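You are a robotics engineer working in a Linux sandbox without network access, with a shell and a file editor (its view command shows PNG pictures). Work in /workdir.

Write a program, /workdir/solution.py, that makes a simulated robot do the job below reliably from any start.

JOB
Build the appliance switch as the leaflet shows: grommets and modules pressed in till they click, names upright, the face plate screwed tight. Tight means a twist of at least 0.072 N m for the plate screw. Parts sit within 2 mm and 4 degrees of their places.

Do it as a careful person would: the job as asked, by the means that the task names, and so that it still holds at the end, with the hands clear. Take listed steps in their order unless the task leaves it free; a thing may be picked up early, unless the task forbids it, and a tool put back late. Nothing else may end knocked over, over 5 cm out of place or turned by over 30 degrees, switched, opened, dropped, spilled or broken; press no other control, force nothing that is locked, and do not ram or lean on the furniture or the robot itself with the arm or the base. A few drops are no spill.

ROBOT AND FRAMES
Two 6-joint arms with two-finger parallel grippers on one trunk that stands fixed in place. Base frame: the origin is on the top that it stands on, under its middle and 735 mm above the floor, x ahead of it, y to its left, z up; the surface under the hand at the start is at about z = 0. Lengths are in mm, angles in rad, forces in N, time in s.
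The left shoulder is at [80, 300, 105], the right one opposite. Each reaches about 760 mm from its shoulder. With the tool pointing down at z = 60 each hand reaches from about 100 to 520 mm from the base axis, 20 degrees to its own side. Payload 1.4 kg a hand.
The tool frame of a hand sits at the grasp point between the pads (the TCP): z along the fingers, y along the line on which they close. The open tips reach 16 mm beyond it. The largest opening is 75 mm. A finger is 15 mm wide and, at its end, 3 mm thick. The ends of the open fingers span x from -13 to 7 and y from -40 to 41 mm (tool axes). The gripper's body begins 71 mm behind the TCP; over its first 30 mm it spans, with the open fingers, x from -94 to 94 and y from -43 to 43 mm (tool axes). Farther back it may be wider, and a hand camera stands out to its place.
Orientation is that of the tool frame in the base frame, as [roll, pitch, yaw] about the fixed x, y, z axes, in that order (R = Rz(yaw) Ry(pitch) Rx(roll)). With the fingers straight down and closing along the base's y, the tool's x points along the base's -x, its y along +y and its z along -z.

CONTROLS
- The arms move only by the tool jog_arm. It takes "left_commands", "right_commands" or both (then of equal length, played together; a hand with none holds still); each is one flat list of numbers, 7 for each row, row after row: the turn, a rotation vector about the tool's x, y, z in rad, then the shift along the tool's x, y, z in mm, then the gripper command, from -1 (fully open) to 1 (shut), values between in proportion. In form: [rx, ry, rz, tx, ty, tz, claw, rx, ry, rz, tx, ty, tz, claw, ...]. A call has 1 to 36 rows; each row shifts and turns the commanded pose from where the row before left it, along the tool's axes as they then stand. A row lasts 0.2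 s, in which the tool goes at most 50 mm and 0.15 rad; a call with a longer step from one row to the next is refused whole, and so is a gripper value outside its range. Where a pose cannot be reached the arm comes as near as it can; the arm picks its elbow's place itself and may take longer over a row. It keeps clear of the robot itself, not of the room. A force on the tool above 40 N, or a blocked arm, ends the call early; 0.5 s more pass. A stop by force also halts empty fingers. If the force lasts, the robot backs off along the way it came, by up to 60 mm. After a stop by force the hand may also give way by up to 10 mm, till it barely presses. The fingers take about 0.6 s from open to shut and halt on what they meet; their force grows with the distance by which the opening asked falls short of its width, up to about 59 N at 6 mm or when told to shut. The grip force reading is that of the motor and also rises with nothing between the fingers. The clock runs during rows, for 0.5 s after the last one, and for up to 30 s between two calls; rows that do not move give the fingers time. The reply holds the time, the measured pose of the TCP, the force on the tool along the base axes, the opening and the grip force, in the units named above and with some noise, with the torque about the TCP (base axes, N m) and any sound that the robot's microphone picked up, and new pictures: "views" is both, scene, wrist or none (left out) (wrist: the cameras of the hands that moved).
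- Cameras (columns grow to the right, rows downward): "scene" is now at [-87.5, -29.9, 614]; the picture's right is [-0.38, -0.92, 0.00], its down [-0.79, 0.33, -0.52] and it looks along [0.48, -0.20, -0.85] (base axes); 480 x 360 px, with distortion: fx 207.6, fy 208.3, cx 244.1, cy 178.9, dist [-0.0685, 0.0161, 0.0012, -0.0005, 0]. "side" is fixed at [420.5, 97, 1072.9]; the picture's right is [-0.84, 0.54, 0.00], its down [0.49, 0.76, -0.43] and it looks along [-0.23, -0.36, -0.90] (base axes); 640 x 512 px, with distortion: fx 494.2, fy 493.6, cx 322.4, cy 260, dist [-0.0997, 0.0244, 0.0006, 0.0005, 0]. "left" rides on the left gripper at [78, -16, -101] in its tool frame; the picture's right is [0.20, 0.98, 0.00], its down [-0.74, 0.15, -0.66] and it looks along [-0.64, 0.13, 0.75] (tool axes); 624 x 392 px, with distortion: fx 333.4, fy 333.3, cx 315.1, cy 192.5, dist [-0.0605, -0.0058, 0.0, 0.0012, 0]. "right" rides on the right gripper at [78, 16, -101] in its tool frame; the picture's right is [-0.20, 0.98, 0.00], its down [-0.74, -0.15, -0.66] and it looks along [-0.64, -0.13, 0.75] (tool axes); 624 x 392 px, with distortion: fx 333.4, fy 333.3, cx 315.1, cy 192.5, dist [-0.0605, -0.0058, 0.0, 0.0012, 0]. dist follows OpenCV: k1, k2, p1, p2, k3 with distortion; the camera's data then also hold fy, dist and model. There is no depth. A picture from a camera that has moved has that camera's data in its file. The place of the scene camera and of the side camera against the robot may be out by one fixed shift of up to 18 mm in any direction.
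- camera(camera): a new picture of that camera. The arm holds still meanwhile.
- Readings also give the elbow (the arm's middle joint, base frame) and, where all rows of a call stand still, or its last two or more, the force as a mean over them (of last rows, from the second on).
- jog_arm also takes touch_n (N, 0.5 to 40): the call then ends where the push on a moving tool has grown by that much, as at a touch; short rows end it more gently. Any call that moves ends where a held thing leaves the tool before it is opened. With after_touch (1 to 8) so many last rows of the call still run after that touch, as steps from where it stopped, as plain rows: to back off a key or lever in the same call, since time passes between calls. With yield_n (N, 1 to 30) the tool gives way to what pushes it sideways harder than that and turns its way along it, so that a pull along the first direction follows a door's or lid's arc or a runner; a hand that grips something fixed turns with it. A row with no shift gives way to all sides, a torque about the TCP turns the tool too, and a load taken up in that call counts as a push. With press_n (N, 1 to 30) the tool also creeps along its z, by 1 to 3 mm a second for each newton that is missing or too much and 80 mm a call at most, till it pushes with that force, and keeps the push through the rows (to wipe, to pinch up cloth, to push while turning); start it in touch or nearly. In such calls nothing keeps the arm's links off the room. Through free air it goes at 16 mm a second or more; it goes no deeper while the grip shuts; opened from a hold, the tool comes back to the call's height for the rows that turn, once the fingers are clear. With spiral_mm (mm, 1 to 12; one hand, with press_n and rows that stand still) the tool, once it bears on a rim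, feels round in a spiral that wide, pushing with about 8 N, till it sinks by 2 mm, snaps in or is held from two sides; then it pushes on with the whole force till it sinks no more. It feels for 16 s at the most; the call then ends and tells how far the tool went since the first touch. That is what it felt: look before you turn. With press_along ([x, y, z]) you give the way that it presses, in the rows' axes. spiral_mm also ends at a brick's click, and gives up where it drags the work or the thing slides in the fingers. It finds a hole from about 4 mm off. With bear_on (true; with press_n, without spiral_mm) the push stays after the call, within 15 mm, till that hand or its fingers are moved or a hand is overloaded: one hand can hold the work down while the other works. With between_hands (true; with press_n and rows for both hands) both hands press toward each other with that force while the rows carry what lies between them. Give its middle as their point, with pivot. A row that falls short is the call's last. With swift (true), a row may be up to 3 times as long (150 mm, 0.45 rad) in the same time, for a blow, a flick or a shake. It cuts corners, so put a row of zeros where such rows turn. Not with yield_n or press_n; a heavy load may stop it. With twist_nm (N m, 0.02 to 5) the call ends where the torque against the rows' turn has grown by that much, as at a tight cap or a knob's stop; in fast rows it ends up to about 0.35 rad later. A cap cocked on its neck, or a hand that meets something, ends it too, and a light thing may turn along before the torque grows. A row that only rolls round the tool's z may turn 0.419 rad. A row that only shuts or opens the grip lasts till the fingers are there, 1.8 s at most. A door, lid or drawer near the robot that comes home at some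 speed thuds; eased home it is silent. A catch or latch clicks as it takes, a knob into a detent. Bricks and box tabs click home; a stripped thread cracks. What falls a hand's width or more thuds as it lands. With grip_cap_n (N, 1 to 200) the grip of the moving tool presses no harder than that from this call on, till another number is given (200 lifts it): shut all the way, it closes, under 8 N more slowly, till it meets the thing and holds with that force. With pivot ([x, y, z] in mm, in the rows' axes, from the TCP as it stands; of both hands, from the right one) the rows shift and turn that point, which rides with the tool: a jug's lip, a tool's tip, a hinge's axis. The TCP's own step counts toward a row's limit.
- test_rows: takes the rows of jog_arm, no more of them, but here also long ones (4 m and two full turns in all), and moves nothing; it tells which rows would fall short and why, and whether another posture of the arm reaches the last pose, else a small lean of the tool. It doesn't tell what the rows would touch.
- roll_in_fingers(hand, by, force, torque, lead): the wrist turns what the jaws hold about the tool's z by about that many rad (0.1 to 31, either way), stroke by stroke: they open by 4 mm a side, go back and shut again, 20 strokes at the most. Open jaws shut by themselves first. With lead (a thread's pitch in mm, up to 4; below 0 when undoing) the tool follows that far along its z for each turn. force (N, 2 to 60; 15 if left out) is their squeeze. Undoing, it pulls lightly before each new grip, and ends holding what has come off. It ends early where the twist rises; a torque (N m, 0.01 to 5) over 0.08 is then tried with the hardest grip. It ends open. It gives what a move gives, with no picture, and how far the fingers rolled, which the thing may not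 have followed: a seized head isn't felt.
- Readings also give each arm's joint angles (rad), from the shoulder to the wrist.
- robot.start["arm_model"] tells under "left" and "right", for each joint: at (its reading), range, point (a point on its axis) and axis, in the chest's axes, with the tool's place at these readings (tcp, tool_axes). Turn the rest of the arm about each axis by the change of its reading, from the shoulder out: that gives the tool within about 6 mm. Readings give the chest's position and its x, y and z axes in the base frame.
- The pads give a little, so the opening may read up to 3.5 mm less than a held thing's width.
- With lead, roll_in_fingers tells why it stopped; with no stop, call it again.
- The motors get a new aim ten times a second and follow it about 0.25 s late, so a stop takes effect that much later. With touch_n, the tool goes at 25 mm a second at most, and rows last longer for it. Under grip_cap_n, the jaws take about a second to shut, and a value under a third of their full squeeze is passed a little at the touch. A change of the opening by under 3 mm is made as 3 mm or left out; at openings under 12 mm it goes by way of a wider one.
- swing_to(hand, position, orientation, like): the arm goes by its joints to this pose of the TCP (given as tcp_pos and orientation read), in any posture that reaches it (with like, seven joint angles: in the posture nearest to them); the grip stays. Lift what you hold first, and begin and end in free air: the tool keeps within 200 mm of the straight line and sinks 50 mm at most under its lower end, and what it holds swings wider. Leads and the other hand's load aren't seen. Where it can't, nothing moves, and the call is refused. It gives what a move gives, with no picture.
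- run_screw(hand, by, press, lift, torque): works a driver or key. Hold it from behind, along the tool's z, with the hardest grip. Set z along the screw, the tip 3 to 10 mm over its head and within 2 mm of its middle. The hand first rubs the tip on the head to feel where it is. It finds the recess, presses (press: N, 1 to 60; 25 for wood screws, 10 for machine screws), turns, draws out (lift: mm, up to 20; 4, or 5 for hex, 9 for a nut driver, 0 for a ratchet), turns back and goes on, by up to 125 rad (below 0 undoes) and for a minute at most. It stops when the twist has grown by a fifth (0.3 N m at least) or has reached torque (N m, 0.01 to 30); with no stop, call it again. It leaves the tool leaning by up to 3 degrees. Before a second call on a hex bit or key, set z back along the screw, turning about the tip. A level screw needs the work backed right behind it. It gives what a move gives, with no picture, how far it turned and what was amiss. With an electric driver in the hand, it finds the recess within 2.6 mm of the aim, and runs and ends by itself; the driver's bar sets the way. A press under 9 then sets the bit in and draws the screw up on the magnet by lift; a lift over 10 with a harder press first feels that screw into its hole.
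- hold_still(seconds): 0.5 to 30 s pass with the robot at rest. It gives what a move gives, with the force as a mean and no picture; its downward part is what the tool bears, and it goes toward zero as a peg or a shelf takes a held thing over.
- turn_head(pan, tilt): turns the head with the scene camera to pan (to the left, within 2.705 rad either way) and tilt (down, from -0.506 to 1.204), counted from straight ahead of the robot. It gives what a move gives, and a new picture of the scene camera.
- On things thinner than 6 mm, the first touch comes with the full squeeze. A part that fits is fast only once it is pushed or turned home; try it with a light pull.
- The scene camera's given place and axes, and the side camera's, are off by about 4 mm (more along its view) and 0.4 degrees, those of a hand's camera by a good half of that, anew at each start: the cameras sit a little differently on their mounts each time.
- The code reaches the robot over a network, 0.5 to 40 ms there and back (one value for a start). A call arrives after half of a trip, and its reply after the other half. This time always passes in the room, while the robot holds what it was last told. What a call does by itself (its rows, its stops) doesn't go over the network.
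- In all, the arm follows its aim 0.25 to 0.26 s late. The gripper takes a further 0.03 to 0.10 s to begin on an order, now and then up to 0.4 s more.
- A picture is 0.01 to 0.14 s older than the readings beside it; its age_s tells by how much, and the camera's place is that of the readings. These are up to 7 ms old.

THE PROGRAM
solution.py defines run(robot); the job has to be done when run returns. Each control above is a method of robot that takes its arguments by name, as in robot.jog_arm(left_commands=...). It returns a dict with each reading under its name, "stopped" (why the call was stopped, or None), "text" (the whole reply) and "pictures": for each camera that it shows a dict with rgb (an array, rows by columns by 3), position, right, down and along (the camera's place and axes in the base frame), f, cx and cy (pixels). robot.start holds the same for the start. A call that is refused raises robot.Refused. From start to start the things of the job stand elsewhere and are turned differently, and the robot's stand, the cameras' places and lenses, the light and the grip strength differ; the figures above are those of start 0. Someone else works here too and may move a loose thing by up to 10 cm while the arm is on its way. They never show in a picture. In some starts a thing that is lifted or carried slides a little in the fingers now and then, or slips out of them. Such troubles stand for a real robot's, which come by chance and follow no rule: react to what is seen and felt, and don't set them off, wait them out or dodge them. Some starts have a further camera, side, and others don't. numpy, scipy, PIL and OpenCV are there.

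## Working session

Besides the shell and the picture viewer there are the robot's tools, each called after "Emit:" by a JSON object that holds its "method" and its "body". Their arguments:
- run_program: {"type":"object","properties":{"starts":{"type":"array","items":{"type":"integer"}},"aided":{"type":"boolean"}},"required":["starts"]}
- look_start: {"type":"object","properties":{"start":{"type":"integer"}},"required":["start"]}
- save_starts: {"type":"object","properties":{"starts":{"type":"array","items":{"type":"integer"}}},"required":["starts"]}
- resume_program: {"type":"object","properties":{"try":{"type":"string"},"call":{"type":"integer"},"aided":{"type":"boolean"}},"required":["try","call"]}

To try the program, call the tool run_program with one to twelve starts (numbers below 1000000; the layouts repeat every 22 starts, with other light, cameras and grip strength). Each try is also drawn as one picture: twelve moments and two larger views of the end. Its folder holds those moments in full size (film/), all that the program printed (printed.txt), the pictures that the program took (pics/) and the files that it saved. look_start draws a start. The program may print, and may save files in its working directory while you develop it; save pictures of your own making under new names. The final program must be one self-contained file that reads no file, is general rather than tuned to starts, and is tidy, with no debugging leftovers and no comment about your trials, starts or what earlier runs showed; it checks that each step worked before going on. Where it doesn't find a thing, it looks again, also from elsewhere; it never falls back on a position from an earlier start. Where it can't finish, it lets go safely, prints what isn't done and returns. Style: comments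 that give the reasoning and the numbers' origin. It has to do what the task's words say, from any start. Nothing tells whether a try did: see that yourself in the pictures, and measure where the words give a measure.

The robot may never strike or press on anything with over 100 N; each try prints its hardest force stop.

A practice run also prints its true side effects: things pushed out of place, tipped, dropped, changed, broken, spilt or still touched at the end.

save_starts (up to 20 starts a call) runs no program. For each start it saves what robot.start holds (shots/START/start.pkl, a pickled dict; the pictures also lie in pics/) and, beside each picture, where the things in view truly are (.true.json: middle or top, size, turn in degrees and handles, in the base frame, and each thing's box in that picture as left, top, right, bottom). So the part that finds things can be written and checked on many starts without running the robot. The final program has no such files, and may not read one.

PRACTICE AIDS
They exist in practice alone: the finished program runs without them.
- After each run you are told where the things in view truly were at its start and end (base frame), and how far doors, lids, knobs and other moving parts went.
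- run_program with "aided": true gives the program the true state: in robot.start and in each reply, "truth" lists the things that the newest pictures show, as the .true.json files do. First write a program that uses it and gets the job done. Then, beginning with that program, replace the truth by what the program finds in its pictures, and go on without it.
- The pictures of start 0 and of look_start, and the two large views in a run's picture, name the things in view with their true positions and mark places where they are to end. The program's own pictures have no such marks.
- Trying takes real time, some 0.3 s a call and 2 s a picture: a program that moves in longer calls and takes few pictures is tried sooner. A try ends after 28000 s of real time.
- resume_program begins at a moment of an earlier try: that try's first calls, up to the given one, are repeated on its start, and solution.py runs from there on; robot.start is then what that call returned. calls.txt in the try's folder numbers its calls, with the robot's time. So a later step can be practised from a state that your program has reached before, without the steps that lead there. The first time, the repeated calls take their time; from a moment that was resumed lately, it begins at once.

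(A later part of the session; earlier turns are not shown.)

```bash
cd /workdir; cat runs/031_start59/notes.txt; cat t45.py; python3 t45.py 'runs/031*'
```

```text
[0 v-1 0s] == left screw call 509
[0 v-1 0s]   plan_grasp [ 438. -462.   10.] yaw -22 z [ 0.   -0.2  -0.98] aside 0 open 23 room 3.2
[2 v0 785s]   confirm screw block 0.98/1.0 [ 0.5 -2.   1.3 -5.8 -3.6 -3.4] 
[4 v1 786s]   confirm screw block 0.96/0.9 [ -0.1  -0.6  -0.6 -10.   -5.   -0.1] 
[8 v2 794s]   confirm screw block 1.00/0.9 [  0.7   1.7   0.8 -13.3  -6.4   1.6] 
[10 v3 797s]   confirm screw block 1.00/0.9 [ -0.3  -0.4  -0.2 -12.8  -5.3   0.6] 
[18 v4 812s]   confirm screw block 1.00/0.9 [  2.   -0.1  -0.3 -12.   -6.3  -0.5] 
[19 v4 813s]   shut_on 7.70 57.70 held [ 3.1 -0.  29.6] off 0.61
[23 v5 816s]   find_held 0.92 n5 [  1.3  -0.3   0.8 -14.3 -87.7  -1.8] 7.70
[23 v5 816s]   pick_screw done
[25 v6 821s]   held 0.77 [-0.2  0.1 -0.3 -2.9  2.3 -0. ] 7.70
[25 v6 821s]   see_box [0.79, 0.82] [ 0.6  0.5  0.2  9.3 -4.5  7.2]
[27 v7 823s]   see_box [0.75, 0.73, 0.74, 0.46, 0.52, 0.91] [ 0.2  1.3 -0.3  7.8 -0.4  5.6]
[27 v7 823s]   see_entry [  0.3 -10.3  -0.6 -25.   50.   -6.6]
[30 v7 828s]   feel_plate [ 0.46 -0.24 -0.64]
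[32 v8 830s]   held 0.71 [-0.3  0.2  0.1  0.1  3.6  0. ] 7.70
[32 v8 830s]   see_box [0.78, 0.78, 0.75, 0.53, 0.48, 0.9] [-0.   2.1  1.   9.7  0.3  3.5]
[34 v9 835s]   held 0.79 [-0.3  0.1  0.  -3.1  4.   0. ] 7.70
[34 v9 835s]   see_box [0.78, 0.79, 0.79, 0.55, 0.65, 0.93] [ 0.1  0.6  0.5  8.7  3.  -2.5]
[36 v10 840s]   held 0.86 [-0.2  0.2  0.2  0.4  1.1 -0.1] 7.70
[36 v10 840s]   see_box [0.77, 0.79, 0.79, 0.57, 0.68, 0.91] [ 0.1  0.4  0.6  7.4  2.4 -3.5]
[36 v10 840s]   line_up [  1.5   0.5   8.4   1.  -46.1   1.1] shift [0. 0.]
[38 v11 844s]   see_box [0.8, 0.85] [-0.3  1.1  0.6 10.9  6.1 -2.3]
[38 v11 844s]   see_entry [  0.3   0.1  -4.9 -13.2  -5.8   2.6]
[40 v12 845s]   see_box [0.77, 0.74, 0.74, 0.55, 0.52, 0.84] [-0.4  1.6  0.4  9.8  6.5 -1.5]
[40 v12 845s]   see_entry [ -0.9  -0.9 -11.5 -20.6  17.4   4.4]
[45 v12 852s]   insert done
[45 v12 852s]   sits True
[45 v12 852s] == right screw call 554
[45 v12 852s]   plan_grasp [ 444. -503.   12.] yaw -22 z [ 0.   -0.2  -0.98] aside 0 open 23 room 3.2
[47 v13 857s]   confirm screw block 0.95/0.8 [  0.2  -1.2  -0.5 -18.1  -2.6   1.9] 
[49 v14 858s]   confirm screw block 0.96/1.0 [ 1.2  0.7  0.4 -8.1 -0.2  0.4] 
[56 v15 875s]   confirm screw block 0.98/0.9 [ 0.1  0.4  0.8 -5.9 -0.9  3.8] 
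[64 v16 894s]   confirm screw block 0.98/0.9 [-0.3 -0.1 -0.1 -4.1 -2.1 -1.9] 
[71 v17 906s]   confirm screw block 0.90/0.9 [  1.2   0.5   0.1 -16.4  -5.3  -1.8] 
[72 v17 907s]   shut_on 7.70 58.50 held [ 2.2 -0.  28. ] off 0.66
[76 v18 910s]   find_held 0.92 n5 [  0.   -0.3   0.5 -27.3 -29.4  -0.6] 7.70
[76 v18 910s]   pick_screw done
[78 v19 914s]   held 0.92 [ 0.  -0.1 -0.  -3.9 -0.3 -0. ] 7.70
[78 v19 914s]   see_box [0.86, 0.96] [ 0.3 -0.1  0.2 -4.5 -4.1  4.5]
[80 v20 917s]   see_box [0.79, 0.93] [-0.4  0.1 -0.1 -2.8  0.1  0.7]
[80 v20 917s]   see_entry [-1.3  8.7 -1.4  9.5 46.3 -5.1]
[83 v20 920s]   feel_plate [ 1.02 -0.44 -1.45]
[85 v21 921s]   held 1.00 [ 0.  -0.1 -0.  -3.1 -0.1 -0. ] 7.70
[85 v21 921s]   see_box [0.84, 0.92] [ 0.2 -1.5  0.7 -5.7 -3.4  0. ]
[88 v22 928s]   held 0.92 [-0.1 -0.  -0.  -3.1  0.8 -0. ] 7.70
[88 v22 928s]   see_box [0.86, 0.98] [-0.5 -1.1  0.5 -5.4  0.  -0.5]
[95 v23 944s]   held 0.92 [ 0.  -0.1 -0.  -3.6 -0.6 -0. ] 7.70
[95 v23 944s]   see_box [0.85, 0.97] [-0.5 -0.6  0.5 -6.  -0.8  2.2]
[99 v24 953s]   held 0.92 [-0.1  0.  -0.  -2.1  0.3 -0. ] 7.70
[99 v24 953s]   see_box [0.82, 0.95] [-0.  -0.1  0.2 -6.1 -2.7  3.7]
[99 v24 953s]   line_up [  1.3  -0.6   8.3  -6.  -43.7  -4.1] shift [0. 0.]
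[101 v25 955s]   see_box [0.85, 0.97] [-0.4 -0.6  0.4 -4.2  0.6 -0.6]
[101 v25 955s]   see_entry [ 0.2 -0.6 -4.5  1.2 -3.3 -3.1]
[103 v26 956s]   see_box [0.78, 0.78, 0.78, 0.49, 0.47, 0.96] [-1.1 -0.8  0.2 -3.3  4.3  0.2]
[103 v26 956s]   see_entry [-0.9 -0.3 -9.8  2.9 15.8 -3.9]
[108 v26 963s]   insert done
[108 v26 963s]   sits True
import pickle,glob,sys,numpy as np
for d in sorted(glob.glob(sys.argv[1])):
    L=pickle.load(open(d+'/log.pkl','rb'))['log']; last={}
    out=[]
    for i,(n,k,r) in enumerate(L):
        t=r.get('truth') or []
        t=t['things'] if isinstance(t,dict) else t
        for x in t:
            if 'screw' in x['name'] and 'driver' not in x['name'] and 'block' not in x['name']:
                c=np.round(x['centre']).astype(int)
                if abs(c[0]-355)<120 and abs(c[1]+295)<120 and c[2]<75: 
                    s='L' if c[1]>-295 else 'R'
                    if s not in last or abs(last[s]-c).max()>0: out.append(f'{i}{s}{c.tolist()}')
                    last[s]=c
    print(d[5:],' '.join(out[-7:]))
031_start59 36L[356, -234, 73] 38L[355, -234, 67] 99R[355, -355, 74] 101R[354, -355, 68] 103R[355, -355, 69] 104R[355, -355, 67]
```

```bash
cd /workdir; cat src/f_table.py src/e_eye.py
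```

```text
# ---------------------------------------------------------------------------------------------
# What lies where
# ---------------------------------------------------------------------------------------------

ROUND = 12          # the turns of a round thing: it is gripped from one of so many sides
SURE = 0.74         # true fits have over 0.78 of their points on edges, false ones up to 0.72
LEAFLET = 155       # how far behind the box's middle the leaflet stands, at the least
OTHER_JOB = 400     # how far to its left the things of another job begin


class Kind:
    """A kind of loose thing.

    turns tells in how many ways about z it looks alike, lies at which heights it may lie. A part
    is gripped across its x, where it is width wide, with the fingertips tips over its underside.
    It counts as in its hole once it shows inside below the rim: about half as deep as it goes freely.
    """

    def __init__(self, name, shape, size, turns, lies=(0.0,), width=None, tips=None, inside=2.2, clicks=False):
        self.name, self.shape, self.size, self.turns, self.lies = name, shape, np.array(size), turns, lies
        self.width, self.tips, self.inside, self.clicks = width, tips, inside, clicks
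        # Places and turns are searched in steps that move the outline by about a cell.
        radius = np.hypot(*self.size[:2]) / 2
        self.cell = 1.5 if radius < 20 else 2.0 if radius < 50 else 3.0
        self.yaws = np.arange(0, 2 * np.pi / turns, 2.2 * self.cell / radius) if turns < ROUND else [0.0]

    def fit(self, view, T, height=1.5, front=None):
        """Fits the shape, taking it to lie about as it does at T, within so much in height."""
        tilt = 0.01 if tilt_of(T) < 0.04 else 0.04
        return Fit(view, self.shape, T, [4, 4, height, tilt, tilt, 0.15 if self.turns < ROUND else 0.01],
                   (6, 4, 3, 2), front)


GROMMETS = Kind("grommet", GROMMET, (26, 26, 16), ROUND, width=26, tips=9.0, clicks=True)
YOKES = Kind("yoke", YOKE, (48, 131, THICK), 2, (RAILS, 0.0), width=48, tips=-3.5)
MODULES = Kind("module", MODULE, (38.1, 24.6, 33.5), 1, width=38.1, tips=22.0, clicks=True)
PLATES = Kind("face plate", PLATE, (146, 146, THICK), 2, (RAILS, 0.0), width=24.4, tips=3.5, inside=1.3)
SCREWS = Kind("screw", SCREW, (9, 9, 20), ROUND, width=9, tips=13.5, inside=1.5)
BLOCKS = Kind("screw block", BLOCK, (30, 70, 20), 2)
STANDS = Kind("driver's stand", STAND, (70, 105, 70), 2)
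SMALL, FLAT, WOODEN = (GROMMETS, MODULES), (YOKES, PLATES), (BLOCKS, STANDS)

# The rockers' colours as shares of the bezel's white, in the leaflet's order.
COLOURS = {"oven": (0.74, 0.24, 0.22), "hob": (0.91, 0.5, 0.23), "hood": (0.58, 0.58, 0.59),
           "tap": (0.93, 0.78, 0.22), "fridge": (0.26, 0.37, 0.64), "freezer": (0.2, 0.2, 0.2),
           "dishes": (0.31, 0.54, 0.34), "wine": (0.42, 0.31, 0.54)}
FOREIGN = 0.25      # a colour that is more unlike them all is no rocker's

# Where the hand goes to look (x, y, z, yaw and lean in the box's frame). The first places show the
# driver's stand, the next all that is laid out to the right twice, clear of the fingers, and the
# next the rack to the left.
STAND_VIEWS = ((-73, -192, 140, 0.45), (-138, -249, 140, -0.9, 0.2), (-99, -125, 140, 0.15, 0.2))
RIGHT_VIEWS = ((0, -160, 110, -1.5), (-20, -200, 140, -1.5), (-60, -240, 110, -0.3), (-80, -260, 110, -1.2),
               (-100, -260, 140, -1.8), (-220, -200, 110, 0), (-80, -100, 110, -1.8))
LEFT_VIEWS = ((-165, 170, 130, 1.57), (-80, 170, 130, 1.57), (-20, 160, 130, 1.3))
OTHER_VIEWS = ((0, -70, 130, -0.6), (-130, -130, 130, -0.9), (-200, -280, 130, -1.6), (-140, -20, 130, -1.7),
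               (-140, 20, 130, 1.7), (0, 70, 130, 0.6), (-120, 250, 130, 1.0), (-220, 200, 130, 1.6))


def rocker_colour(view, T):
    """The rocker's colour as a share of the bezel's white, or None where they don't show.

    Gloss only ever lightens a colour, so the darker of the rocker's two faces is taken. The
    colour bleeds into the narrow bezel, so the whitest places on that are taken.
    """
    high = BEZEL[1]
    faces = [view.colours(apply(T, [(x + dx, y, high + z) for dx in (-1.5, 1.5) for y in (-5, 0, 5)]))
             for x, z in ((-9, 1.5), (1, 3))]
    bezel = view.colours(apply(T, [(x, y, high) for x in (-16.5, 17) for y in range(-9, 10, 3)]))
    if min(map(len, [*faces, bezel])) < 4:
        return None
    white = bezel[np.argsort(bezel.min(1))[-3:]].mean(0)
    return min((np.median(face, 0) for face in faces), key=np.sum) / np.maximum(white, 0.02)


def upright(view, T):
    """How much whiter a module is where T has its name than at the other end (-1 to 1)."""
    name, rocker = (view.colours(apply(T, [(side * x, y, BEZEL[1] + 0.75) for x in (9.5, 11, 12.5)
                                           for y in range(-7, 8, 2)])) for side in (1, -1))
    if min(len(name), len(rocker)) < 12:
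        return 0.0
    name, rocker = np.percentile(name.min(1), 80), np.percentile(rocker.min(1), 80)     # between the letters
    return (name - rocker) / max(name, rocker, 0.05)


def unlike(colour, name):
    """How far a colour is from that of this module, with some gloss or shade on it."""
    true = np.array(COLOURS[name])
    gloss, shade = np.meshgrid(np.arange(-0.15, 0.7, 0.05), np.arange(0.55, 1.16, 0.05))
    seen = (true + gloss[..., None] * (1 - true)) * shade[..., None]
    return (np.linalg.norm(seen - colour, axis=2) + 0.2 * abs(gloss) + 0.2 * abs(shade - 1)).min()


class Thing:
    def __init__(self, kind, T):
        self.kind, self.pose = kind, T
        self.distance, self.match, self.colours = np.inf, 0.0, []
        self.pointing = np.zeros(3)                 # toward a module's name, summed over all sightings

    def block(self):
        return self.pose @ pose((0, 0, self.kind.size[2] / 2)), self.kind.size / 2

    def note(self, view, fit):
        """Takes in a sighting; the nearest one gives the pose."""
        distance = np.linalg.norm(view.camera[:3, 3] - fit.pose[:3, 3])
        if distance < self.distance + 30:
            level = tilt_of(self.pose) < 0.04
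            self.pose = flat(*fit.pose[:3, 3], yaw_of(fit.pose)) if level else fit.pose
            self.distance = distance
        self.match = max(self.match, fit.match)
        if self.kind is MODULES:
            colour = rocker_colour(view, fit.pose)
            self.colours += [] if colour is None else [colour]
            self.pointing = self.pointing + fit.pose[:3, 0] * (upright(view, fit.pose) + 0.02)
            if self.pointing @ self.pose[:3, 0] < 0:
                self.pose = self.pose @ flat(yaw=np.pi)

    def unlike(self, name):
        """Over all sightings; one that is far off, as at a shadow's edge, does not decide."""
        return np.mean([min(unlike(colour, name), 0.3) for colour in self.colours] or [np.inf])


class Table:
    """The box with what is in it, and the loose things as the hand camera last saw them."""

    def __init__(self, eye):
        self.eye, self.arm, self.things = eye, eye.arm, []
        self.layout = None                          # where the box stood at first
        self.built = BOX                            # in the box's frame
        self.names = list(COLOURS)                  # of the modules that are not in yet

    def all(self, kind):
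        return [thing for thing in self.things if thing.kind is kind]

    def forget(self, thing):
        self.things = [other for other in self.things if other is not thing]

    def work(self):
        """The box and what is in it, in the base frame."""
        return Shape((self.built, self.eye.box))

    def scan(self, view, kinds):
        """Enters the things of these kinds that show in the near part of a view."""
        ahead = apply(view.camera, (0, -30, 250))
        for kind in kinds:
            radius, count = 250 if kind in WOODEN else 190, 10 if kind in SMALL else 3
            for height in kind.lies:
                for _, T in search(view, kind.shape, flat(*ahead[:2], height), radius, kind.yaws, kind.cell, count):
                    self.enter(view, kind, T)

    def may_lie(self, kind, T):
        """False in the box, in the leaflet's pictures, at the other job and out of reach."""
        x, y, _ = apply(inverse(self.layout), T[:3, 3])
        return (abs(apply(inverse(self.eye.box), T[:3, 3])[:2]).max() > 95 and y < OTHER_JOB
                and x < LEAFLET + (40 if y < -280 else 0) and self.arm.reach(T) < (600 if kind is STANDS else 540))

    def enter(self, view, kind, T):
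        """Enters a thing if it does lie at about T."""
        fit = kind.fit(view, T)
        if kind is MODULES and fit.match > 0.5:
            # The outline is the same either way round, all but the rocker's.
            fit = max(fit, kind.fit(view, fit.pose @ flat(yaw=np.pi)),
                      key=lambda fit: fit.match + upright(view, fit.pose))
        # Plain blocks have few edges, which floor boards and furniture can mimic.
        if fit.match < SURE + 0.08 * (kind in WOODEN) or fit.shown < 0.6 or not self.may_lie(kind, fit.pose):
            return
        new = Thing(kind, T)
        new.note(view, fit)
        if kind is MODULES and min(map(new.unlike, COLOURS)) > FOREIGN:
            return
        for thing in self.things:
            distance = apart(thing.pose, fit.pose)
            if thing.kind is kind and distance < 12:
                return thing.note(view, fit)
            if distance < (kind.size[:2].min() + thing.kind.size[:2].min()) / 2 - 4:
                # Two things cannot be in one place: the better fit stays.
                if thing.match > fit.match + 0.03:
                    return
                self.forget(thing)
        self.things.append(new)

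    def confirm(self, thing, view, radius):
        """Takes a thing's pose afresh from a close view. If it is gone, it is forgotten."""
        kind = thing.kind
        guesses = [thing.pose] + [T for _, T in search(view, kind.shape, thing.pose, radius, [0.0], kind.cell)]
        # Far from the box the calibrated height may be out by a centimetre.
        fit = max((kind.fit(view, T, 4, self.work()) for T in guesses), key=lambda fit: fit.match)
        if fit.match < SURE - 0.06 or fit.shown < 0.25:
            self.forget(thing)
            self.scan(view, [kind])
            raise Failed(f"the {kind.name} is not where it was seen")
        thing.distance = np.inf
        thing.note(view, fit)
        if thing.pose[:3, 0] @ fit.pose[:3, 0] < 0:
            raise Failed("from close by, the module lies the other way round")

    def look_from(self, T):
        """Looks from a pose, or from nearer the arm's axis if the driver is or may be in the way."""
        arm = self.arm
        if not self.all(STANDS) or clearance(arm.outline(T, 0), self.obstacles()) < 15:
            T = arm.drawn_in(T, arm.ring)
        arm.ask(0)                                  # shut fingers hide least
        arm.travel(T)
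        return self.eye.look()

    def scan_from(self, place, kinds):
        self.scan(self.look_from(self.layout @ hand_at(*place)), kinds)
        if self.all(STANDS):
            # The wrist's motor reaches 145 mm beyond the TCP, the driver 30 mm from its middle.
            self.arm.ring = min(340, *(self.arm.reach(stand.pose) - 175 for stand in self.all(STANDS)))

    def survey(self):
        self.layout = self.eye.box
        for place in STAND_VIEWS:
            if not self.all(STANDS):
                self.scan_from(place, WOODEN)
        for place in RIGHT_VIEWS:
            self.scan_from(place, SMALL + WOODEN)
        for place in LEFT_VIEWS:
            self.scan_from(place, FLAT)

    def choose(self, kind, name):
        """The thing to take, or None. Names are given out to all modules at once, by colour."""
        things = self.all(kind)
        if kind is MODULES and things:
            costs = np.array([[thing.unlike(other) for thing in things] for other in self.names])
            for row, column in zip(*optimize.linear_sum_assignment(np.minimum(costs, FOREIGN))):
                if self.names[row] == name and costs[row, column] < FOREIGN:
                    return things[column]
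            return None
        best = max((thing.match for thing in things), default=0)
        return min((thing for thing in things if thing.match > best - 0.12), default=None,
                   key=lambda thing: apart(thing.pose, self.eye.box))

    def find(self, kind, name=None):
        """Gives a thing, looking for it from one place after another if it is not known."""
        usual = LEFT_VIEWS if kind in FLAT else RIGHT_VIEWS
        others = [place for place in OTHER_VIEWS + RIGHT_VIEWS + LEFT_VIEWS if place not in usual]
        for place in (*usual, *others):
            # Grey is told from glossy black, or yellow from orange, only once both have been seen.
            doubtful = name and len(self.all(kind)) < len(self.names) and place in usual
            if self.choose(kind, name) and not doubtful:
                break
            self.scan_from(place, [kind])
        thing = self.choose(kind, name)
        if thing is None:
            raise Failed(f"no {kind.name} is to be found")
        return thing

    def obstacles(self, but=None):
        """Blocks that the hand has to keep off, besides the box."""
        blocks = [thing.block() for thing in self.things if thing is not but]
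        blocks += [(stand.pose @ pose((0, 0, 150)), np.array([23, 23, 80])) for stand in self.all(STANDS)]
        # The leaflet stands behind box and screw block, and leans back by 25 degrees or more.
        foot = max([LEAFLET - 8] + [apply(inverse(self.layout), block.pose[:3, 3])[0] + 25
                                    for block in self.all(BLOCKS)])
        leaflet = self.layout @ pose((foot, 0, 0), turn([0, np.radians(25), 0])) @ pose((50, -20, 170))
        return blocks + [(leaflet, np.array([50, 240, 170])), (pose((0, 0, -50)), np.array([2e3, 2e3, 50]))]


def clearance(points, blocks):
    """The least distance of the points from the blocks; below 0 where they are inside."""
    least = np.inf
    for B, half in blocks:
        beyond = abs(apply(inverse(B), points)) - half
        least = min(least, (np.linalg.norm(np.maximum(beyond, 0), axis=1) + np.minimum(beyond.max(1), 0)).min())
    return least


# ---------------------------------------------------------------------------------------------
# The hand camera, and the calibration of camera and joints against the box
# ---------------------------------------------------------------------------------------------

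# The camera's place on the tool, and its right, down and forward axes, from the robot's data.
MOUNT = pose((78, 16, -101), Rotation.from_matrix(np.transpose(
    [(-0.20, 0.98, 0.00), (-0.74, -0.15, -0.66), (-0.64, -0.13, 0.75)])).as_matrix())
CLEAR = 0.86        # the share of edge points that must fit to calibrate by; right fits have about 0.95


class Eye:
    """Takes pictures and knows where they truly were taken from.

    The hand's true pose differs from the reading mainly by a fixed offset in each joint. These
    offsets, the camera's seat and the box's place are solved together from pictures of the
    fingers (which give the seat) and of the box (which stands level on the table).
    """

    def __init__(self, arm):
        self.arm, self.mount, self.box = arm, MOUNT, None
        self.sightings = []         # (joint readings or None, fitted pose in the camera, weights)

    def picture(self):
        reply = self.arm.robot.camera(camera=self.arm.side)
        self.arm.heard += str(reply.get("heard", ""))
        return reply["pictures"][self.arm.side]

    def look(self):
        view = View(self.picture(), self.arm.tool @ self.mount)
        view.q = self.arm.q
        for hull in hand_hulls(self.arm.opening):
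            view.cover(apply(self.arm.tool, hull))
        return view

    def note(self, view, fit, q, floor):
        """Keeps a fit for the calibration; floor is what no fit can beat (play in the joints)."""
        covariance = np.linalg.inv(fit.known + 1e-6 * np.eye(6))
        seen = inverse(view.camera) @ fit.pose
        lever = np.array([to_step(inverse(seen) @ from_step(step) @ seen) for step in np.diag(floor)])
        weights = np.linalg.cholesky(np.linalg.inv(covariance + lever.T @ lever)).T
        self.sightings.append((q, seen, weights))

    def calibrate(self):
        arm = self.arm
        self.note_fingers()
        arm.ask(0)                                  # shut fingers hide least
        self.seek_box()
        # From three sides and at several heights and leans, so that every joint takes new angles.
        # The places that show most of the box come first, while the least is known.
        for place in 2 * ((-100, -60, 200, 0.2, 0.2), (-140, 30, 145, -0.3), (-40, -40, 140, -1.5),
                          (40, 0, 125, -1.6), (0, 40, 140, 1.5), (-70, 60, 125, 1.2), (0, -20, 110, -1.57)):
            arm.travel(self.box @ hand_at(*place))
            self.sight_box(self.look())
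            if sum(q is not None for q, _, _ in self.sightings) == 8:
                return
        raise Failed("the box does not show well enough to calibrate by")

    def sight_box(self, view):
        """Fits the box, whose many parallel edges are easily confused: it tries out how the hand
        may be turned against its reading until nearly every edge fits."""
        turns = itertools.product((0, -0.04, 0.04), (0, -0.04, 0.04), (0, -0.04, 0.04, -0.08, 0.08))
        wrist, fits = self.arm.tool @ pose((-44, 0, -168)), []
        for turned in sorted(turns, key=np.linalg.norm):
            guess = wrist @ pose(rotation=turn(turned)) @ inverse(wrist) @ self.box
            fits.append(Fit(view, BOX, guess, [8] * 3 + [0.05] * 3, (12, 8, 6, 4, 3, 2)))
            if fits[-1].match > 0.95:
                break
        fit = max(fits, key=lambda fit: fit.match)
        if fit.match < CLEAR:
            fit = find_box(view, self.box)
        if fit:
            if apart(fit.pose, self.box) > 35:      # it has been moved: the earlier pictures are void
                self.box, self.sightings = None, [seen for seen in self.sightings if seen[0] is None]
            self.note_box(view, fit)

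    def seek_box(self):
        """Looks for the box from one place after another, first straight ahead of the arm."""
        for bearing, reach in itertools.product((0, -0.4, 0.4, -0.8, 0.8), (270, 190)):
            self.arm.travel(hand_at(*(self.arm.axis + reach * heading(bearing)), 150, bearing), 130)
            view = self.look()
            fit = find_box(view, flat(*(self.arm.axis + (reach + 10) * heading(bearing))))
            if fit:
                return self.note_box(view, fit)
        raise Failed("the box is not to be found")

    def find_box_again(self, shape):
        """For a box that has been moved, with all that is in it by now."""
        for place in ((-110, 0, 150, 0), (-40, -60, 150, -1.4), (-40, 60, 150, 1.4)):
            self.arm.travel(self.arm.drawn_in(self.box @ hand_at(*place), self.arm.ring), 130)
            view = self.look()
            fit = max((Fit(view, shape, T, [5] * 3 + [0.02] * 3, (10, 8, 6, 4, 3, 2)) for T in
                       [self.box] + box_places(view, shape, self.box)), key=lambda fit: fit.match)
            if fit.match > 0.68 and fit.shown > 0.3:
                self.box = flat(*fit.pose[:2, 3], 0, yaw_of(fit.pose))
                return
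        raise Failed("the box is not to be found")

    def note_fingers(self):
        """Takes the camera's seat from the open fingers, before another background if need be."""
        arm = self.arm
        for bearing in (-0.9, -0.5, 0.3, None):
            view, edges = View(self.picture(), self.mount), finger_edges(arm.opening, self.mount[:3, 3])
            fit = max((Fit(view, edges, pose(shift), [3] * 3 + [0.005] * 3)
                       for shift in itertools.product((-4, 0, 4), repeat=3)), key=lambda fit: fit.match)
            if fit.match > CLEAR:
                self.note(view, Fit(view, edges, fit.pose, [3] * 3 + [0.005] * 3), None, [0.1] * 3 + [1e-3] * 3)
                return self.solve()
            if bearing is not None:
                arm.travel(hand_at(*(arm.axis + 220 * heading(bearing)), 150, bearing), 130)
        raise Failed("the fingers do not show well enough to calibrate by")

    def note_box(self, view, fit):
        self.box = fit.pose if self.box is None else self.box
        self.note(view, fit, view.q, [0.4] * 3 + [2.5e-3] * 3)
        self.solve()

    def solve(self):
        box = np.eye(4) if self.box is None else self.box
        # Joints are out by up to some degrees, the wrist's most; the camera's seat by 3 mm and a
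        # third of a degree. An offset of the first joint does no harm, as it turns all alike.
        spread = np.array([0.002, 0.02, 0.02, 0.04, 0.03, 0.05] + [3] * 3 + [0.006] * 3)

        def misses(x):
            mount, out = MOUNT @ from_step(x[6:12]), [x[:12] / spread]
            for q, seen, weights in self.sightings:
                thing = np.eye(4) if q is None else (
                    inverse(self.arm.chain.forward(q + x[:6])[0]) @ flat(x[12], x[13], 0, x[14]))
                out.append(weights @ to_step(inverse(seen) @ inverse(mount) @ thing))
            return np.concatenate(out)

        x = np.r_[self.arm.offsets, to_step(inverse(MOUNT) @ self.mount), box[:2, 3], yaw_of(box)]
        x = optimize.least_squares(misses, x, x_scale=np.r_[spread, 5, 5, 0.02],
                                   loss="soft_l1", f_scale=2.0, max_nfev=15).x
        self.arm.offsets, self.mount = x[:6], MOUNT @ from_step(x[6:12])
        if self.box is not None:
            self.box = flat(x[12], x[13], 0, x[14])


def box_places(view, shape, box):
    """Where a box may be that has been pushed by up to 10 cm and turned a little."""
    return [T for _, T in search(view, shape, box, 110, np.arange(-0.6, 0.61, 0.04), 3, 3, 0)]


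def find_box(view, around):
    """Finds the empty box with a camera that may still be tilted by some degrees from its reading."""
    camera, fits = view.camera, []
    for pitch, roll in itertools.product(np.radians([-4, 0, 4]), repeat=2):
        view.camera = pose(camera[:3, 3], turn([roll, pitch, 0]) @ camera[:3, :3])
        for _, T in search(view, BOX, around, 130, np.radians(np.arange(-45, 45, 3)), cell=4, least=0):
            # The box is nearly square; its top is the side with the red stripe.
            T = max((T @ flat(yaw=k * np.pi / 2) for k in range(4)), key=lambda T: redness(view, T))
            fit = Fit(view, BOX, T, [20] * 3 + [0.1] * 3, (14, 10, 8, 6, 4, 3, 2))
            fit.pose = camera @ inverse(view.camera) @ fit.pose
            fits.append(fit)
    view.camera = camera
    fits = [fit for fit in fits if fit.match > CLEAR and fit.shown > 0.4 and redness(view, fit.pose) > 0.5]
    return max(fits, key=lambda fit: fit.match, default=None)


def redness(view, box):
    """The share of the stripe's places in view that are red."""
    points = np.array([(94, y, 20) for y in range(-96, 97, 4)], float)
    points = points[~BOX.hides(points, apply(inverse(box), view.camera[:3, 3]))]
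    colours = view.colours(apply(box, points)) if len(points) else np.zeros((0, 3))
    red = colours[:, 0] - colours[:, 1] > 2 * abs(colours[:, 1] - colours[:, 2]) + 0.06
    return red.sum() / max(len(colours), 4)
```

```bash
cd /workdir; cat src/a_geometry.py src/c_vision.py src/d_shapes.py
```

```text
"""Builds the appliance switch with the right arm, guided by that arm's hand camera."""
import itertools
from functools import lru_cache, partial

import cv2
import numpy as np
from scipy import ndimage, optimize
from scipy.spatial.transform import Rotation


class Failed(Exception):
    """A step that did not work; the message says what was seen or felt."""


# ---------------------------------------------------------------------------------------------
# Poses: 4 x 4 matrices, in mm and rad
# ---------------------------------------------------------------------------------------------

def turn(vector):
    return cv2.Rodrigues(np.asarray(vector, float))[0]


def pose(position=(0, 0, 0), rotation=None):
    T = np.eye(4)
    T[:3, 3] = position
    if rotation is not None:
        T[:3, :3] = rotation
    return T


def flat(x=0, y=0, z=0, yaw=0):
    return pose((x, y, z), turn([0, 0, yaw]))


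def inverse(T):
    return pose(-T[:3, :3].T @ T[:3, 3], T[:3, :3].T)


def apply(T, points):
    return np.asarray(points, float) @ T[:3, :3].T + T[:3, 3]


def from_step(step):
    """The pose for six numbers: a shift and a rotation vector."""
    return pose(step[:3], turn(step[3:]))


def to_step(T):
    return np.r_[T[:3, 3], Rotation.from_matrix(T[:3, :3]).as_rotvec()]


def gap(goal, now):
    """The shift and the turn, in base axes, that lead from one pose to another."""
    return np.r_[goal[:3, 3] - now[:3, 3], to_step(goal @ inverse(now))[3:]]


def moved(T, x=0, y=0, z=0):
    return pose((x, y, z)) @ T


def at_height(T, z):
    return moved(T, z=z - T[2, 3])


def yaw_of(T):
    return np.arctan2(T[1, 0], T[0, 0])


def tilt_of(T):
    return np.arccos(np.clip(T[2, 2], -1, 1))


def wrap(angle, period=2 * np.pi):
    return (angle + period / 2) % period - period / 2


def heading(angle):
    return np.array([np.cos(angle), np.sin(angle)])


def apart(A, B):
    """The distance of two poses, seen from above."""
    return np.linalg.norm(A[:2, 3] - B[:2, 3])


def hand_at(x, y, z, yaw, lean=0.0):
    """The tool pointing down, its camera looking along yaw; lean swings the tips that way."""
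    return flat(x, y, z, yaw) @ pose(rotation=turn([0, np.pi - lean, 0]))


# ---------------------------------------------------------------------------------------------
# Seeing: shapes are lists of edge points, laid over a picture and fitted to its edges
# ---------------------------------------------------------------------------------------------

class Shape:
    """Points on a thing's edges with the edges' directions, and the blocks that may hide them."""

    def __init__(self, *parts):
        self.points, self.along, self.facing = (np.zeros((0, 3)) for _ in range(3))
        self.blocks = []                            # (pose, half size)
        for shape, T in parts:
            self.add(apply(T, shape.points), shape.along @ T[:3, :3].T, shape.facing @ T[:3, :3].T)
            self.blocks += [(T @ B, half) for B, half in shape.blocks]

    def add(self, points, along, facing=(0, 0, 0)):
        self.points = np.vstack([self.points, points])
        self.along = np.vstack([self.along, np.broadcast_to(along, points.shape)])
        self.facing = np.vstack([self.facing, np.broadcast_to(facing, points.shape)])

    def line(self, a, b, count, trim=1.5, facing=(0, 0, 0)):
        """The ends are left out: corners are rounded and blurred."""
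        a, b = np.array(a, float), np.array(b, float)
        length = np.linalg.norm(b - a)
        way, piece = (b - a) / length, (length - 2 * trim) / count
        self.add(a + np.outer(trim + (np.arange(count) + 0.5) * piece, way), way * piece, facing)

    def rectangle(self, x, y, z, half_x, half_y, spacing):
        corners = [(x + a * half_x, y + b * half_y, z) for a, b in ((-1, -1), (1, -1), (1, 1), (-1, 1))]
        for a, b, half in zip(corners, corners[1:] + corners[:1], (half_x, half_y) * 2):
            self.line(a, b, max(2, round(2 * half / spacing)))

    def circle(self, x, y, z, radius, count, front_only=False):
        angle = np.arange(count) * 2 * np.pi / count
        out = np.c_[np.cos(angle), np.sin(angle), np.zeros(count)]
        self.add(np.array([x, y, z]) + radius * out, np.cross([0, 0, 0.3 * radius], out), out * front_only)

    def block(self, xs, ys, zs):
        spans = np.array([xs, ys, zs], float)
        self.blocks.append((pose(spans.mean(1)), abs(spans[:, 1] - spans[:, 0]) / 2))

    def hides(self, points, eye):
        """Which points lie behind a block. Blocks are taken 0.15 mm smaller to spare their edges."""
        hidden = np.zeros(len(points), bool)
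        for B, half in self.blocks:
            back = inverse(B)
            start = apply(back, points)
            ray = apply(back, eye) - start + 1e-9
            a, b = (0.15 - half - start) / ray, (half - 0.15 - start) / ray
            hidden |= np.maximum(np.minimum(a, b).max(1), 0) < np.minimum(np.maximum(a, b).min(1), 1)
        return hidden

    def seen_from(self, eye):
        return ~self.hides(self.points, eye) & (((eye - self.points) * self.facing).sum(1) >= 0)


class View:
    """A picture, the camera's pose, and what stands in front of the things."""

    def __init__(self, picture, camera):
        self.image = picture["rgb"].astype(np.float32) / 255
        self.focal = np.array([picture["f"], picture.get("fy", picture["f"])])
        self.centre = np.array([picture["cx"], picture["cy"]])
        self.lens = np.array(picture.get("dist", np.zeros(5)), float)
        self.camera = camera
        self.free = np.ones(self.image.shape[:2], np.uint8)

    def pixels(self, points):
        """Where points given in the camera's frame show (OpenCV's lens model)."""
        xy = points[..., :2] / np.maximum(points[..., 2:], 1.0)
        x, y = xy[..., :1], xy[..., 1:]
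        r2 = np.minimum(x * x + y * y, 2.5)         # the model folds back far outside the picture
        k1, k2, p1, p2, k3 = self.lens
        skew = np.concatenate([2 * p1 * x * y + p2 * (r2 + 2 * x * x),
                               p1 * (r2 + 2 * y * y) + 2 * p2 * x * y], -1)
        return (xy * (1 + r2 * (k1 + r2 * (k2 + r2 * k3))) + skew) * self.focal + self.centre

    def project(self, points):
        return self.pixels(apply(inverse(self.camera), points))

    def cover(self, points, margin=3):
        """Marks the outline of these points, grown by margin pixels, as not to be used."""
        hull = cv2.convexHull(np.clip(self.project(points), -3000, 3000).round().astype(np.int32))
        cv2.fillConvexPoly(self.free, hull, 0)
        cv2.polylines(self.free, [hull], True, 0, 2 * margin)

    def is_free(self, pixels, border=3):
        u, v = np.moveaxis(np.clip(pixels, -1, 9999).round().astype(int), -1, 0)
        rows, columns = self.free.shape
        inside = (u >= border) & (u < columns - border) & (v >= border) & (v < rows - border)
        return inside & (self.free[v * inside, u * inside] > 0)

    def sample(self, pixels):
        grid = pixels.reshape(len(pixels), -1, 2).astype(np.float32)
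        values = cv2.remap(self.image, grid, None, cv2.INTER_CUBIC, borderMode=cv2.BORDER_REPLICATE)
        return values.reshape(*pixels.shape[:-1], 3)

    def colours(self, points):
        """The colours at those of the points that show."""
        pixels = self.project(points)
        return self.sample(pixels)[self.is_free(pixels)]

    def visible(self, shape, T, front=None):
        """The numbers of the shape's points that show, with the shape at T."""
        eye, points = self.camera[:3, 3], apply(T, shape.points)
        shown = self.is_free(self.project(points)) & shape.seen_from(apply(inverse(T), eye))
        if front is not None:
            shown &= ~front.hides(points, eye)
        return np.nonzero(shown)[0]

    def edges(self, points, along, reach):
        """For each edge point: the normal, the nearest clear edge within reach pixels along that
        normal, and that edge's contrast."""
        pixels = self.project(points)
        tangent = self.project(points + along / 2) - self.project(points - along / 2)
        normal = tangent[:, ::-1] * [1, -1] / (np.linalg.norm(tangent, axis=1, keepdims=True) + 1e-9)
        steps = np.arange(-reach - 1.5, reach + 1.51, 0.5)
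        profile = self.sample(pixels[:, None, None] + normal[:, None, None] * steps[:, None, None]
                              + tangent[:, None, None] * np.linspace(-0.4, 0.4, 5)[:, None]).mean(2)
        slope = np.linalg.norm(profile[:, 2:] - profile[:, :-2], axis=2)
        peak = (slope[:, 1:-1] > slope[:, :-2]) & (slope[:, 1:-1] >= slope[:, 2:])
        contrast = peak * slope[:, 1:-1] / (np.linalg.norm(profile[:, 2:-2], axis=2) + 0.1)
        steps = steps[2:-2]
        best = (np.minimum(contrast, 0.2) * np.exp(-0.5 * (steps / (0.6 * reach)) ** 2)).argmax(1)
        each = np.arange(len(points))
        a, b, c = (slope[each, best + k] for k in range(3))
        shift = steps[best] + 0.25 * (a - c) / np.minimum(a - 2 * b + c, -1e-6)   # parabola's top
        return normal, pixels + normal * np.clip(shift, -reach, reach)[:, None], contrast[each, best]


class Fit:
    """A shape fitted to a view's edges, starting from a guess.

    spread holds the guess's standard deviations (three shifts, three turns, the shape's axes).
    The result: pose; known, the inverse covariance that the edges alone give; shown, the share of
    the shape's edge points that are in view; match, the share of those that lie on an edge.
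    """

    def __init__(self, view, shape, guess, spread, reaches=(6, 4, 3, 2), front=None):
        self.pose, self.known, self.match = guess, np.zeros((6, 6)), 0.0
        prior = np.diag(1 / np.square(spread))
        nudges = np.array([0.01] * 3 + [1e-4] * 3)
        for reach in reaches:
            shown = view.visible(shape, self.pose, front)
            eye = apply(inverse(self.pose), view.camera[:3, 3])
            self.shown = len(shown) / max(1, shape.seen_from(eye).sum())
            if len(shown) < 6:
                self.match = 0.0
                return
            points = shape.points[shown]
            normal, found, contrast = view.edges(apply(self.pose, points),
                                                 shape.along[shown] @ self.pose[:3, :3].T, reach)

            def misses(T):
                return ((view.project(apply(T, points)) - found) * normal).sum(1)

            for _ in range(3):
                miss = misses(self.pose)
                J = np.transpose([misses(self.pose @ from_step(step)) - miss
                                  for step in np.diag(nudges)]) / nudges
                # An edge is good to about 0.4 px; faint and far-off ones count for less.
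                weight = np.clip((contrast - 0.015) / 0.08, 0, 1) / (1 + (miss / (0.2 * reach)) ** 2) / 0.4 ** 2
                self.known = J.T @ (J * weight[:, None])
                pull = J.T @ (weight * miss) + prior @ to_step(inverse(guess) @ self.pose)
                self.pose = self.pose @ from_step(-np.linalg.solve(self.known + prior, pull))
            self.match = np.mean((abs(misses(self.pose)) < 0.9) & (contrast > 0.025))


def search(view, shape, around, radius, yaws, cell=1.5, count=1, least=0.15):
    """Tries the shape at all places within radius of a pose and turned by all yaws about the
    vertical. Gives the best places' (score, pose), where 1 is an edge under every point.

    The picture is redrawn as seen from above for each height at which the shape has level edges.
    Edge directions are kept as complex numbers of twice their angle, so that dark-to-light and
    light-to-dark agree and crossing edges count against a place.
    """
    shape = Shape((shape, pose(rotation=around[:3, :3])))
    level = abs(shape.along[:, 2]) < 0.3 * np.linalg.norm(shape.along, axis=1)
    points, along = shape.points[level], shape.along[level]
    heights = np.round(points[:, 2] / cell) * cell
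    rim, half = int(np.linalg.norm(points[:, :2], axis=1).max() / cell) + 1, int(radius / cell)
    steps, size = np.arange(-half - rim, half + rim + 1) * cell, 2 * half + 1
    fields = {}
    for height in set(heights):
        grid = np.stack(np.broadcast_arrays(steps[:, None], steps, height), -1) + around[:3, 3]
        pixels = view.project(grid)
        top = cv2.GaussianBlur(np.sqrt(np.maximum(view.sample(pixels), 0)), (0, 0), 0.7)
        slope = (cv2.Sobel(top, -1, 0, 1) + 1j * cv2.Sobel(top, -1, 1, 0)).astype(np.complex64)
        field = (slope ** 2).sum(2) / ((abs(slope) ** 2).sum(2) + 0.15 ** 2) * view.is_free(pixels)
        fields[height] = ndimage.gaussian_filter(field, 0.6)
    eye = view.camera[:3, 3] - around[:3, 3]
    scores = np.zeros((len(yaws), size, size), np.float32)
    for score, yaw in zip(scores, yaws):
        seen = shape.seen_from(apply(flat(yaw=-yaw), eye))[level]
        cells = np.round(apply(flat(yaw=yaw), points[seen])[:, :2] / cell).astype(int) + rim
        phases = -np.exp(-2j * (np.arctan2(along[seen, 1], along[seen, 0]) + yaw)) / seen.sum()
        for (i, j), height, phase in zip(cells, heights[seen], phases.astype(np.complex64)):
            score += (fields[height][i:i + size, j:j + size] * phase).real
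    best = scores.max(0)
    peaks = np.argwhere((best == ndimage.maximum_filter(best, int(16 / cell) | 1)) & (best > least))
    found = []
    for i, j in sorted(peaks, key=lambda peak: -best[tuple(peak)])[:count]:
        turned = around @ pose(rotation=turn(around[2, :3] * yaws[scores[:, i, j].argmax()]))
        found.append((best[i, j], moved(turned, (i - half) * cell, (j - half) * cell)))
    return found


# ---------------------------------------------------------------------------------------------
# The things. Sizes are measured from close pictures. Each frame lies in the middle of the thing's
# underside, with x toward the leaflet's top; the box's lies on the table under it.
# ---------------------------------------------------------------------------------------------

FLOOR, LEDGE, RIM = 22.0, 48.0, 60.0        # heights in the box
THICK = 8.0                                 # of yokes and plate
RAILS = 18.0                                # the height at which they are laid out
ROWS = (32.0, -32.0)                        # x of the top and the bottom row
WINDOWS = (40.5, 13.5, -13.5, -40.5)        # y of a row's places, left to right
HOLES = ((12.0, 28.0), (12.0, -28.0))       # for the grommets
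POSTS = (60.3, -60.3)                       # y of the screws' posts and of the pins
BEZEL = (17.0, 28.6)                        # a module's white part, over its foot
FLANGE = (7.0, 16.0)                        # a grommet's wide part, over its foot
TIPS = 15.5                                 # the fingertips' reach beyond the TCP


def box_shape():
    box = Shape()
    box.rectangle(0, 0, 2, 114.9, 114.9, 10)                    # mat
    box.rectangle(0, 0, 20, 100, 100, 8)                        # board
    box.line((88, -100, 20), (88, 100, 20), 24)                 # red stripe
    for height, half in ((20, 69.65), (59.6, 69.65), (59.6, 67.3)):
        box.rectangle(0, 0, height, half, half, 8)              # walls
    box.block((-100, 100), (-100, 100), (2, 20))
    box.block((-67.3, 67.3), (-67.3, 67.3), (20, FLOOR))
    for side, (x, y), post in zip((1, -1), HOLES, POSTS):
        box.circle(x, y, FLOOR, 10, 20)
        box.circle(0, post, RIM, 5.1, 12)
        box.line((-67.3, 54.6 * side, 47.8), (67.3, 54.6 * side, 47.8), 18)
        wall = (67.3 * side, 69.65 * side)
        box.block((-69.65, 69.65), wall, (20, 59.6))
        box.block(wall, (-69.65, 69.65), (20, 59.6))
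        box.block((-67.3, 67.3), (54.6 * side, 67.3 * side), (45.8, 47.8))
    return box


def frame_shape(half_x, half_y, windows, window_half, hole):
    """A flat part with windows in a line and a hole at each end."""
    frame = Shape()
    for height in (0.3, THICK - 0.3):                           # the edges are slightly rounded
        frame.rectangle(0, 0, height, half_x, half_y, 8)
        for x, y in windows:
            frame.rectangle(x, y, height, *window_half, 7)
    for y in POSTS:
        frame.circle(0, y, THICK - 0.3, hole, 8)
    for axis, half in enumerate((half_x, half_y)):
        middles = sorted({window[axis] for window in windows})
        ends = [-half] + [m + s * window_half[axis] for m in middles for s in (-1, 1)] + [half]
        for bar in zip(ends[::2], ends[1::2]):
            spans = [(-half_x, half_x), (-half_y, half_y), (0.3, THICK - 0.3)]
            spans[axis] = bar
            frame.block(*spans)
    return frame


def module_shape():
    module, (low, high) = Shape(), BEZEL
    for height in BEZEL:
        module.rectangle(0, 0, height, 19.05, 12.3, 6)
    module.rectangle(0, 0, 0, 17.1, 10.85, 6)
    for a, b in itertools.product((-1, 1), repeat=2):
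        module.line((17.1 * a, 10.85 * b, 0), (17.1 * a, 10.85 * b, low), 3)
    # The rocker lies flat at first and then rises toward the name. On the side that faces the
    # camera its outline is where it meets the bezel, on the other side it is its upper edge.
    crest = [(-14, high + 1.5), (-3.5, high + 1.5), (6.2, high + 4.9)]
    for side in (-1, 1):
        module.line((-14, 9.1 * side, high), (6.2, 9.1 * side, high), 4, facing=(0, side, 0))
        for (x0, z0), (x1, z1) in zip(crest, crest[1:]):
            module.line((x0, 9.1 * side, z0), (x1, 9.1 * side, z1), 2, 1, facing=(0, -side, 0))
    for (x, z), side in ((crest[0], -1), (crest[2], 1)):
        module.line((x, -9.1, high), (x, 9.1, high), 3, facing=(side, 0, 0))
        module.line((x, -9.1, z), (x, 9.1, z), 3, facing=(-side, 0, 0))
    module.block((-19.05, 19.05), (-12.3, 12.3), BEZEL)
    module.block((-17.1, 17.1), (-10.85, 10.85), (0, low))
    module.block((0, 6.2), (-9.1, 9.1), (high, high + 3.5))
    return module


def grommet_shape():
    grommet, (low, high) = Shape(), FLANGE
    grommet.circle(0, 0, high, 6.8, 12)                         # bore
    grommet.circle(0, 0, high, 11.02, 24)                       # top, chamfered
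    grommet.circle(0, 0, 13.8, 12.91, 24)
    grommet.circle(0, 0, low, 12.91, 24, front_only=True)
    grommet.circle(0, 0, 0, 9.43, 16, front_only=True)          # stem
    for k, (radius, top) in itertools.product(range(4), ((11.6, high), (12.9, 13.8))):
        half = np.array([radius / np.sqrt(2)] * 2 + [(top - low) / 2])
        grommet.blocks.append((flat(0, 0, (top + low) / 2, k * np.pi / 8), half))
    return grommet


def screw_shape():
    """The shank, as it shows to a camera that looks along its y. The fingers hide the head."""
    screw = Shape()
    for side in (-1, 1):
        screw.line((2.05 * side, 0, 0), (2.05 * side, 0, 13), 6, 0.5)
    screw.circle(0, 0, 0, 2.05, 8, front_only=True)
    screw.circle(0, 0, 16, 4.5, 12, front_only=True)
    screw.block((-1.5, 1.5), (-1.5, 1.5), (0, 16))
    return screw


def cuboid_shape(half_x, half_y, height):
    cuboid = Shape()
    for z in (0.2, height - 0.2):
        cuboid.rectangle(0, 0, z, half_x, half_y, 6)
    for x, y in itertools.product((-half_x, half_x), (-half_y, half_y)):
        cuboid.line((x, y, 0), (x, y, height), round(height / 10))
    cuboid.block((-half_x, half_x), (-half_y, half_y), (0, height))
    return cuboid


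def finger_edges(opening, eye):
    """The fingers' outlines in the tool's frame. The inner one shows only from beside it."""
    fingers = Shape()
    for side in (-1, 1):
        tip, nail, knee, root, far_tip, far_root = (np.array([
            (5.02, 0.05, 14.59), (5.9, 2.7, 14.68), (6.21, 7.55, -13.25), (6.38, 25.51, -56.35),
            (-7.86, -0.18, 11.97), (-49.33, 2.12, -36.19)]) + [0, opening / 2, 0]) * [1, side, 1]
        fingers.line(tip, nail, 1, 0.5)
        fingers.line(nail, knee, 6)
        fingers.line(knee, root, 8, 3)
        if side * (tip[1] - eye[1]) > 8:
            fingers.line(tip, far_tip, 2)
            fingers.line(far_tip, far_root, 10, 3)
    return fingers


def hand_hulls(opening):
    """Convex pieces that enclose the fingers and their carriage, in the tool's frame."""
    hulls = [list(itertools.product((-90, -5), (-62, 62), (-75, -60)))]
    # Cuts through a finger: its far side (x), its thickness (y) and where the cut lies (z).
    cuts = ((-7, 2.9, TIPS), (-30, 7.6, -13.3), (-70, 25.5, -56.4), (-70, 25.5, -71))
    for side, pair in itertools.product((-1, 1), zip(cuts, cuts[1:])):
        hulls.append([(x, side * (opening / 2 + y), z) for far, thick, z in pair
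                      for x in (6.3, far) for y in (0, thick)])
    return hulls


@lru_cache
def hand_points(opening):
    """Points on the fingers and on the gripper's body with its camera, in the tool's frame."""
    body = list(itertools.product((-94, 105), (-58, 58), (-140, -71)))
    return np.vstack([np.linspace(a, b, 10) for hull in hand_hulls(opening)[1:] + [body]
                      for a, b in itertools.combinations(hull, 2)])


BOX = box_shape()
YOKE = frame_shape(24, 65.5, [(0, y) for y in WINDOWS], (17.4, 11.4), 2.4)
PLATE = frame_shape(73, 73, [(x, 0) for x in ROWS], (19.8, 53.5), 2.7)
MODULE = module_shape()
GROMMET = grommet_shape()
SCREW = screw_shape()
BLOCK = cuboid_shape(15, 35, 20)            # the screws stand in it
STAND = cuboid_shape(35, 52.5, 70)          # the driver stands in it
```

```bash
cd /workdir; ls shots | sort -n | tr '\n' ' '; ls shots/19 shots/19/pics; python3 - <<'E'
import json
d=json.load(open('/workdir/shots/19/pics/000_scene.true.json'))
t=d['things'] if isinstance(d,dict) else d
for x in t:
    if 'leaflet' in x['name'] or 'oven' in x['name']: print(x)
E
```

```text
0 1 2 3 4 5 6 7 8 9 10 11 12 13 14 15 16 17 18 19 20 21 22 23 44 45 shots/19:
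pics
start.pkl

shots/19/pics:
000_left.json
000_left.png
000_left.true.json
000_right.json
000_right.png
000_right.true.json
000_scene.json
000_scene.png
000_scene.true.json
000_side.json
000_side.png
000_side.true.json
{'name': 'oven switch module', 'centre': [296.0, -503.0, 17.0], 'size': [24.0, 38.0, 35.0], 'yaw': -90.0, 'tilt': 0, 'foot_top_z': [0.0, 35.0], 'box': [279, 126, 292, 142]}
```

```bash
cd /workdir; python3 - <<'E'
import cv2,numpy as np,json
ims=[]
for s in (12,14,15,17,18,19,20,21):
    p=f'shots/{s}/pics/000_scene.png'; im=cv2.imread(p); j=json.load(open(p[:-4]+'.json'))
    pos=np.array(j['position']);R=np.array([j['right'],j['down'],j['along']])
    c=R@(np.array([580,-315,150])-pos); u,v=c[0]/c[2]*j['f']+j['cx'],c[1]/c[2]*j['f']+j['cy']
    im=cv2.copyMakeBorder(im,100,100,100,100,cv2.BORDER_CONSTANT); u,v=int(u)+100,int(v)+100
    t=cv2.resize(im[v-60:v+60,u-80:u+80],None,fx=3,fy=3,interpolation=cv2.INTER_CUBIC); cv2.putText(t,str(s),(5,20),0,0.7,(0,0,255),2); ims.append(t)
cv2.imwrite('v/a.png',np.vstack([np.hstack(ims[:4]),np.hstack(ims[4:])]))
E
```

```text
(no output)
```

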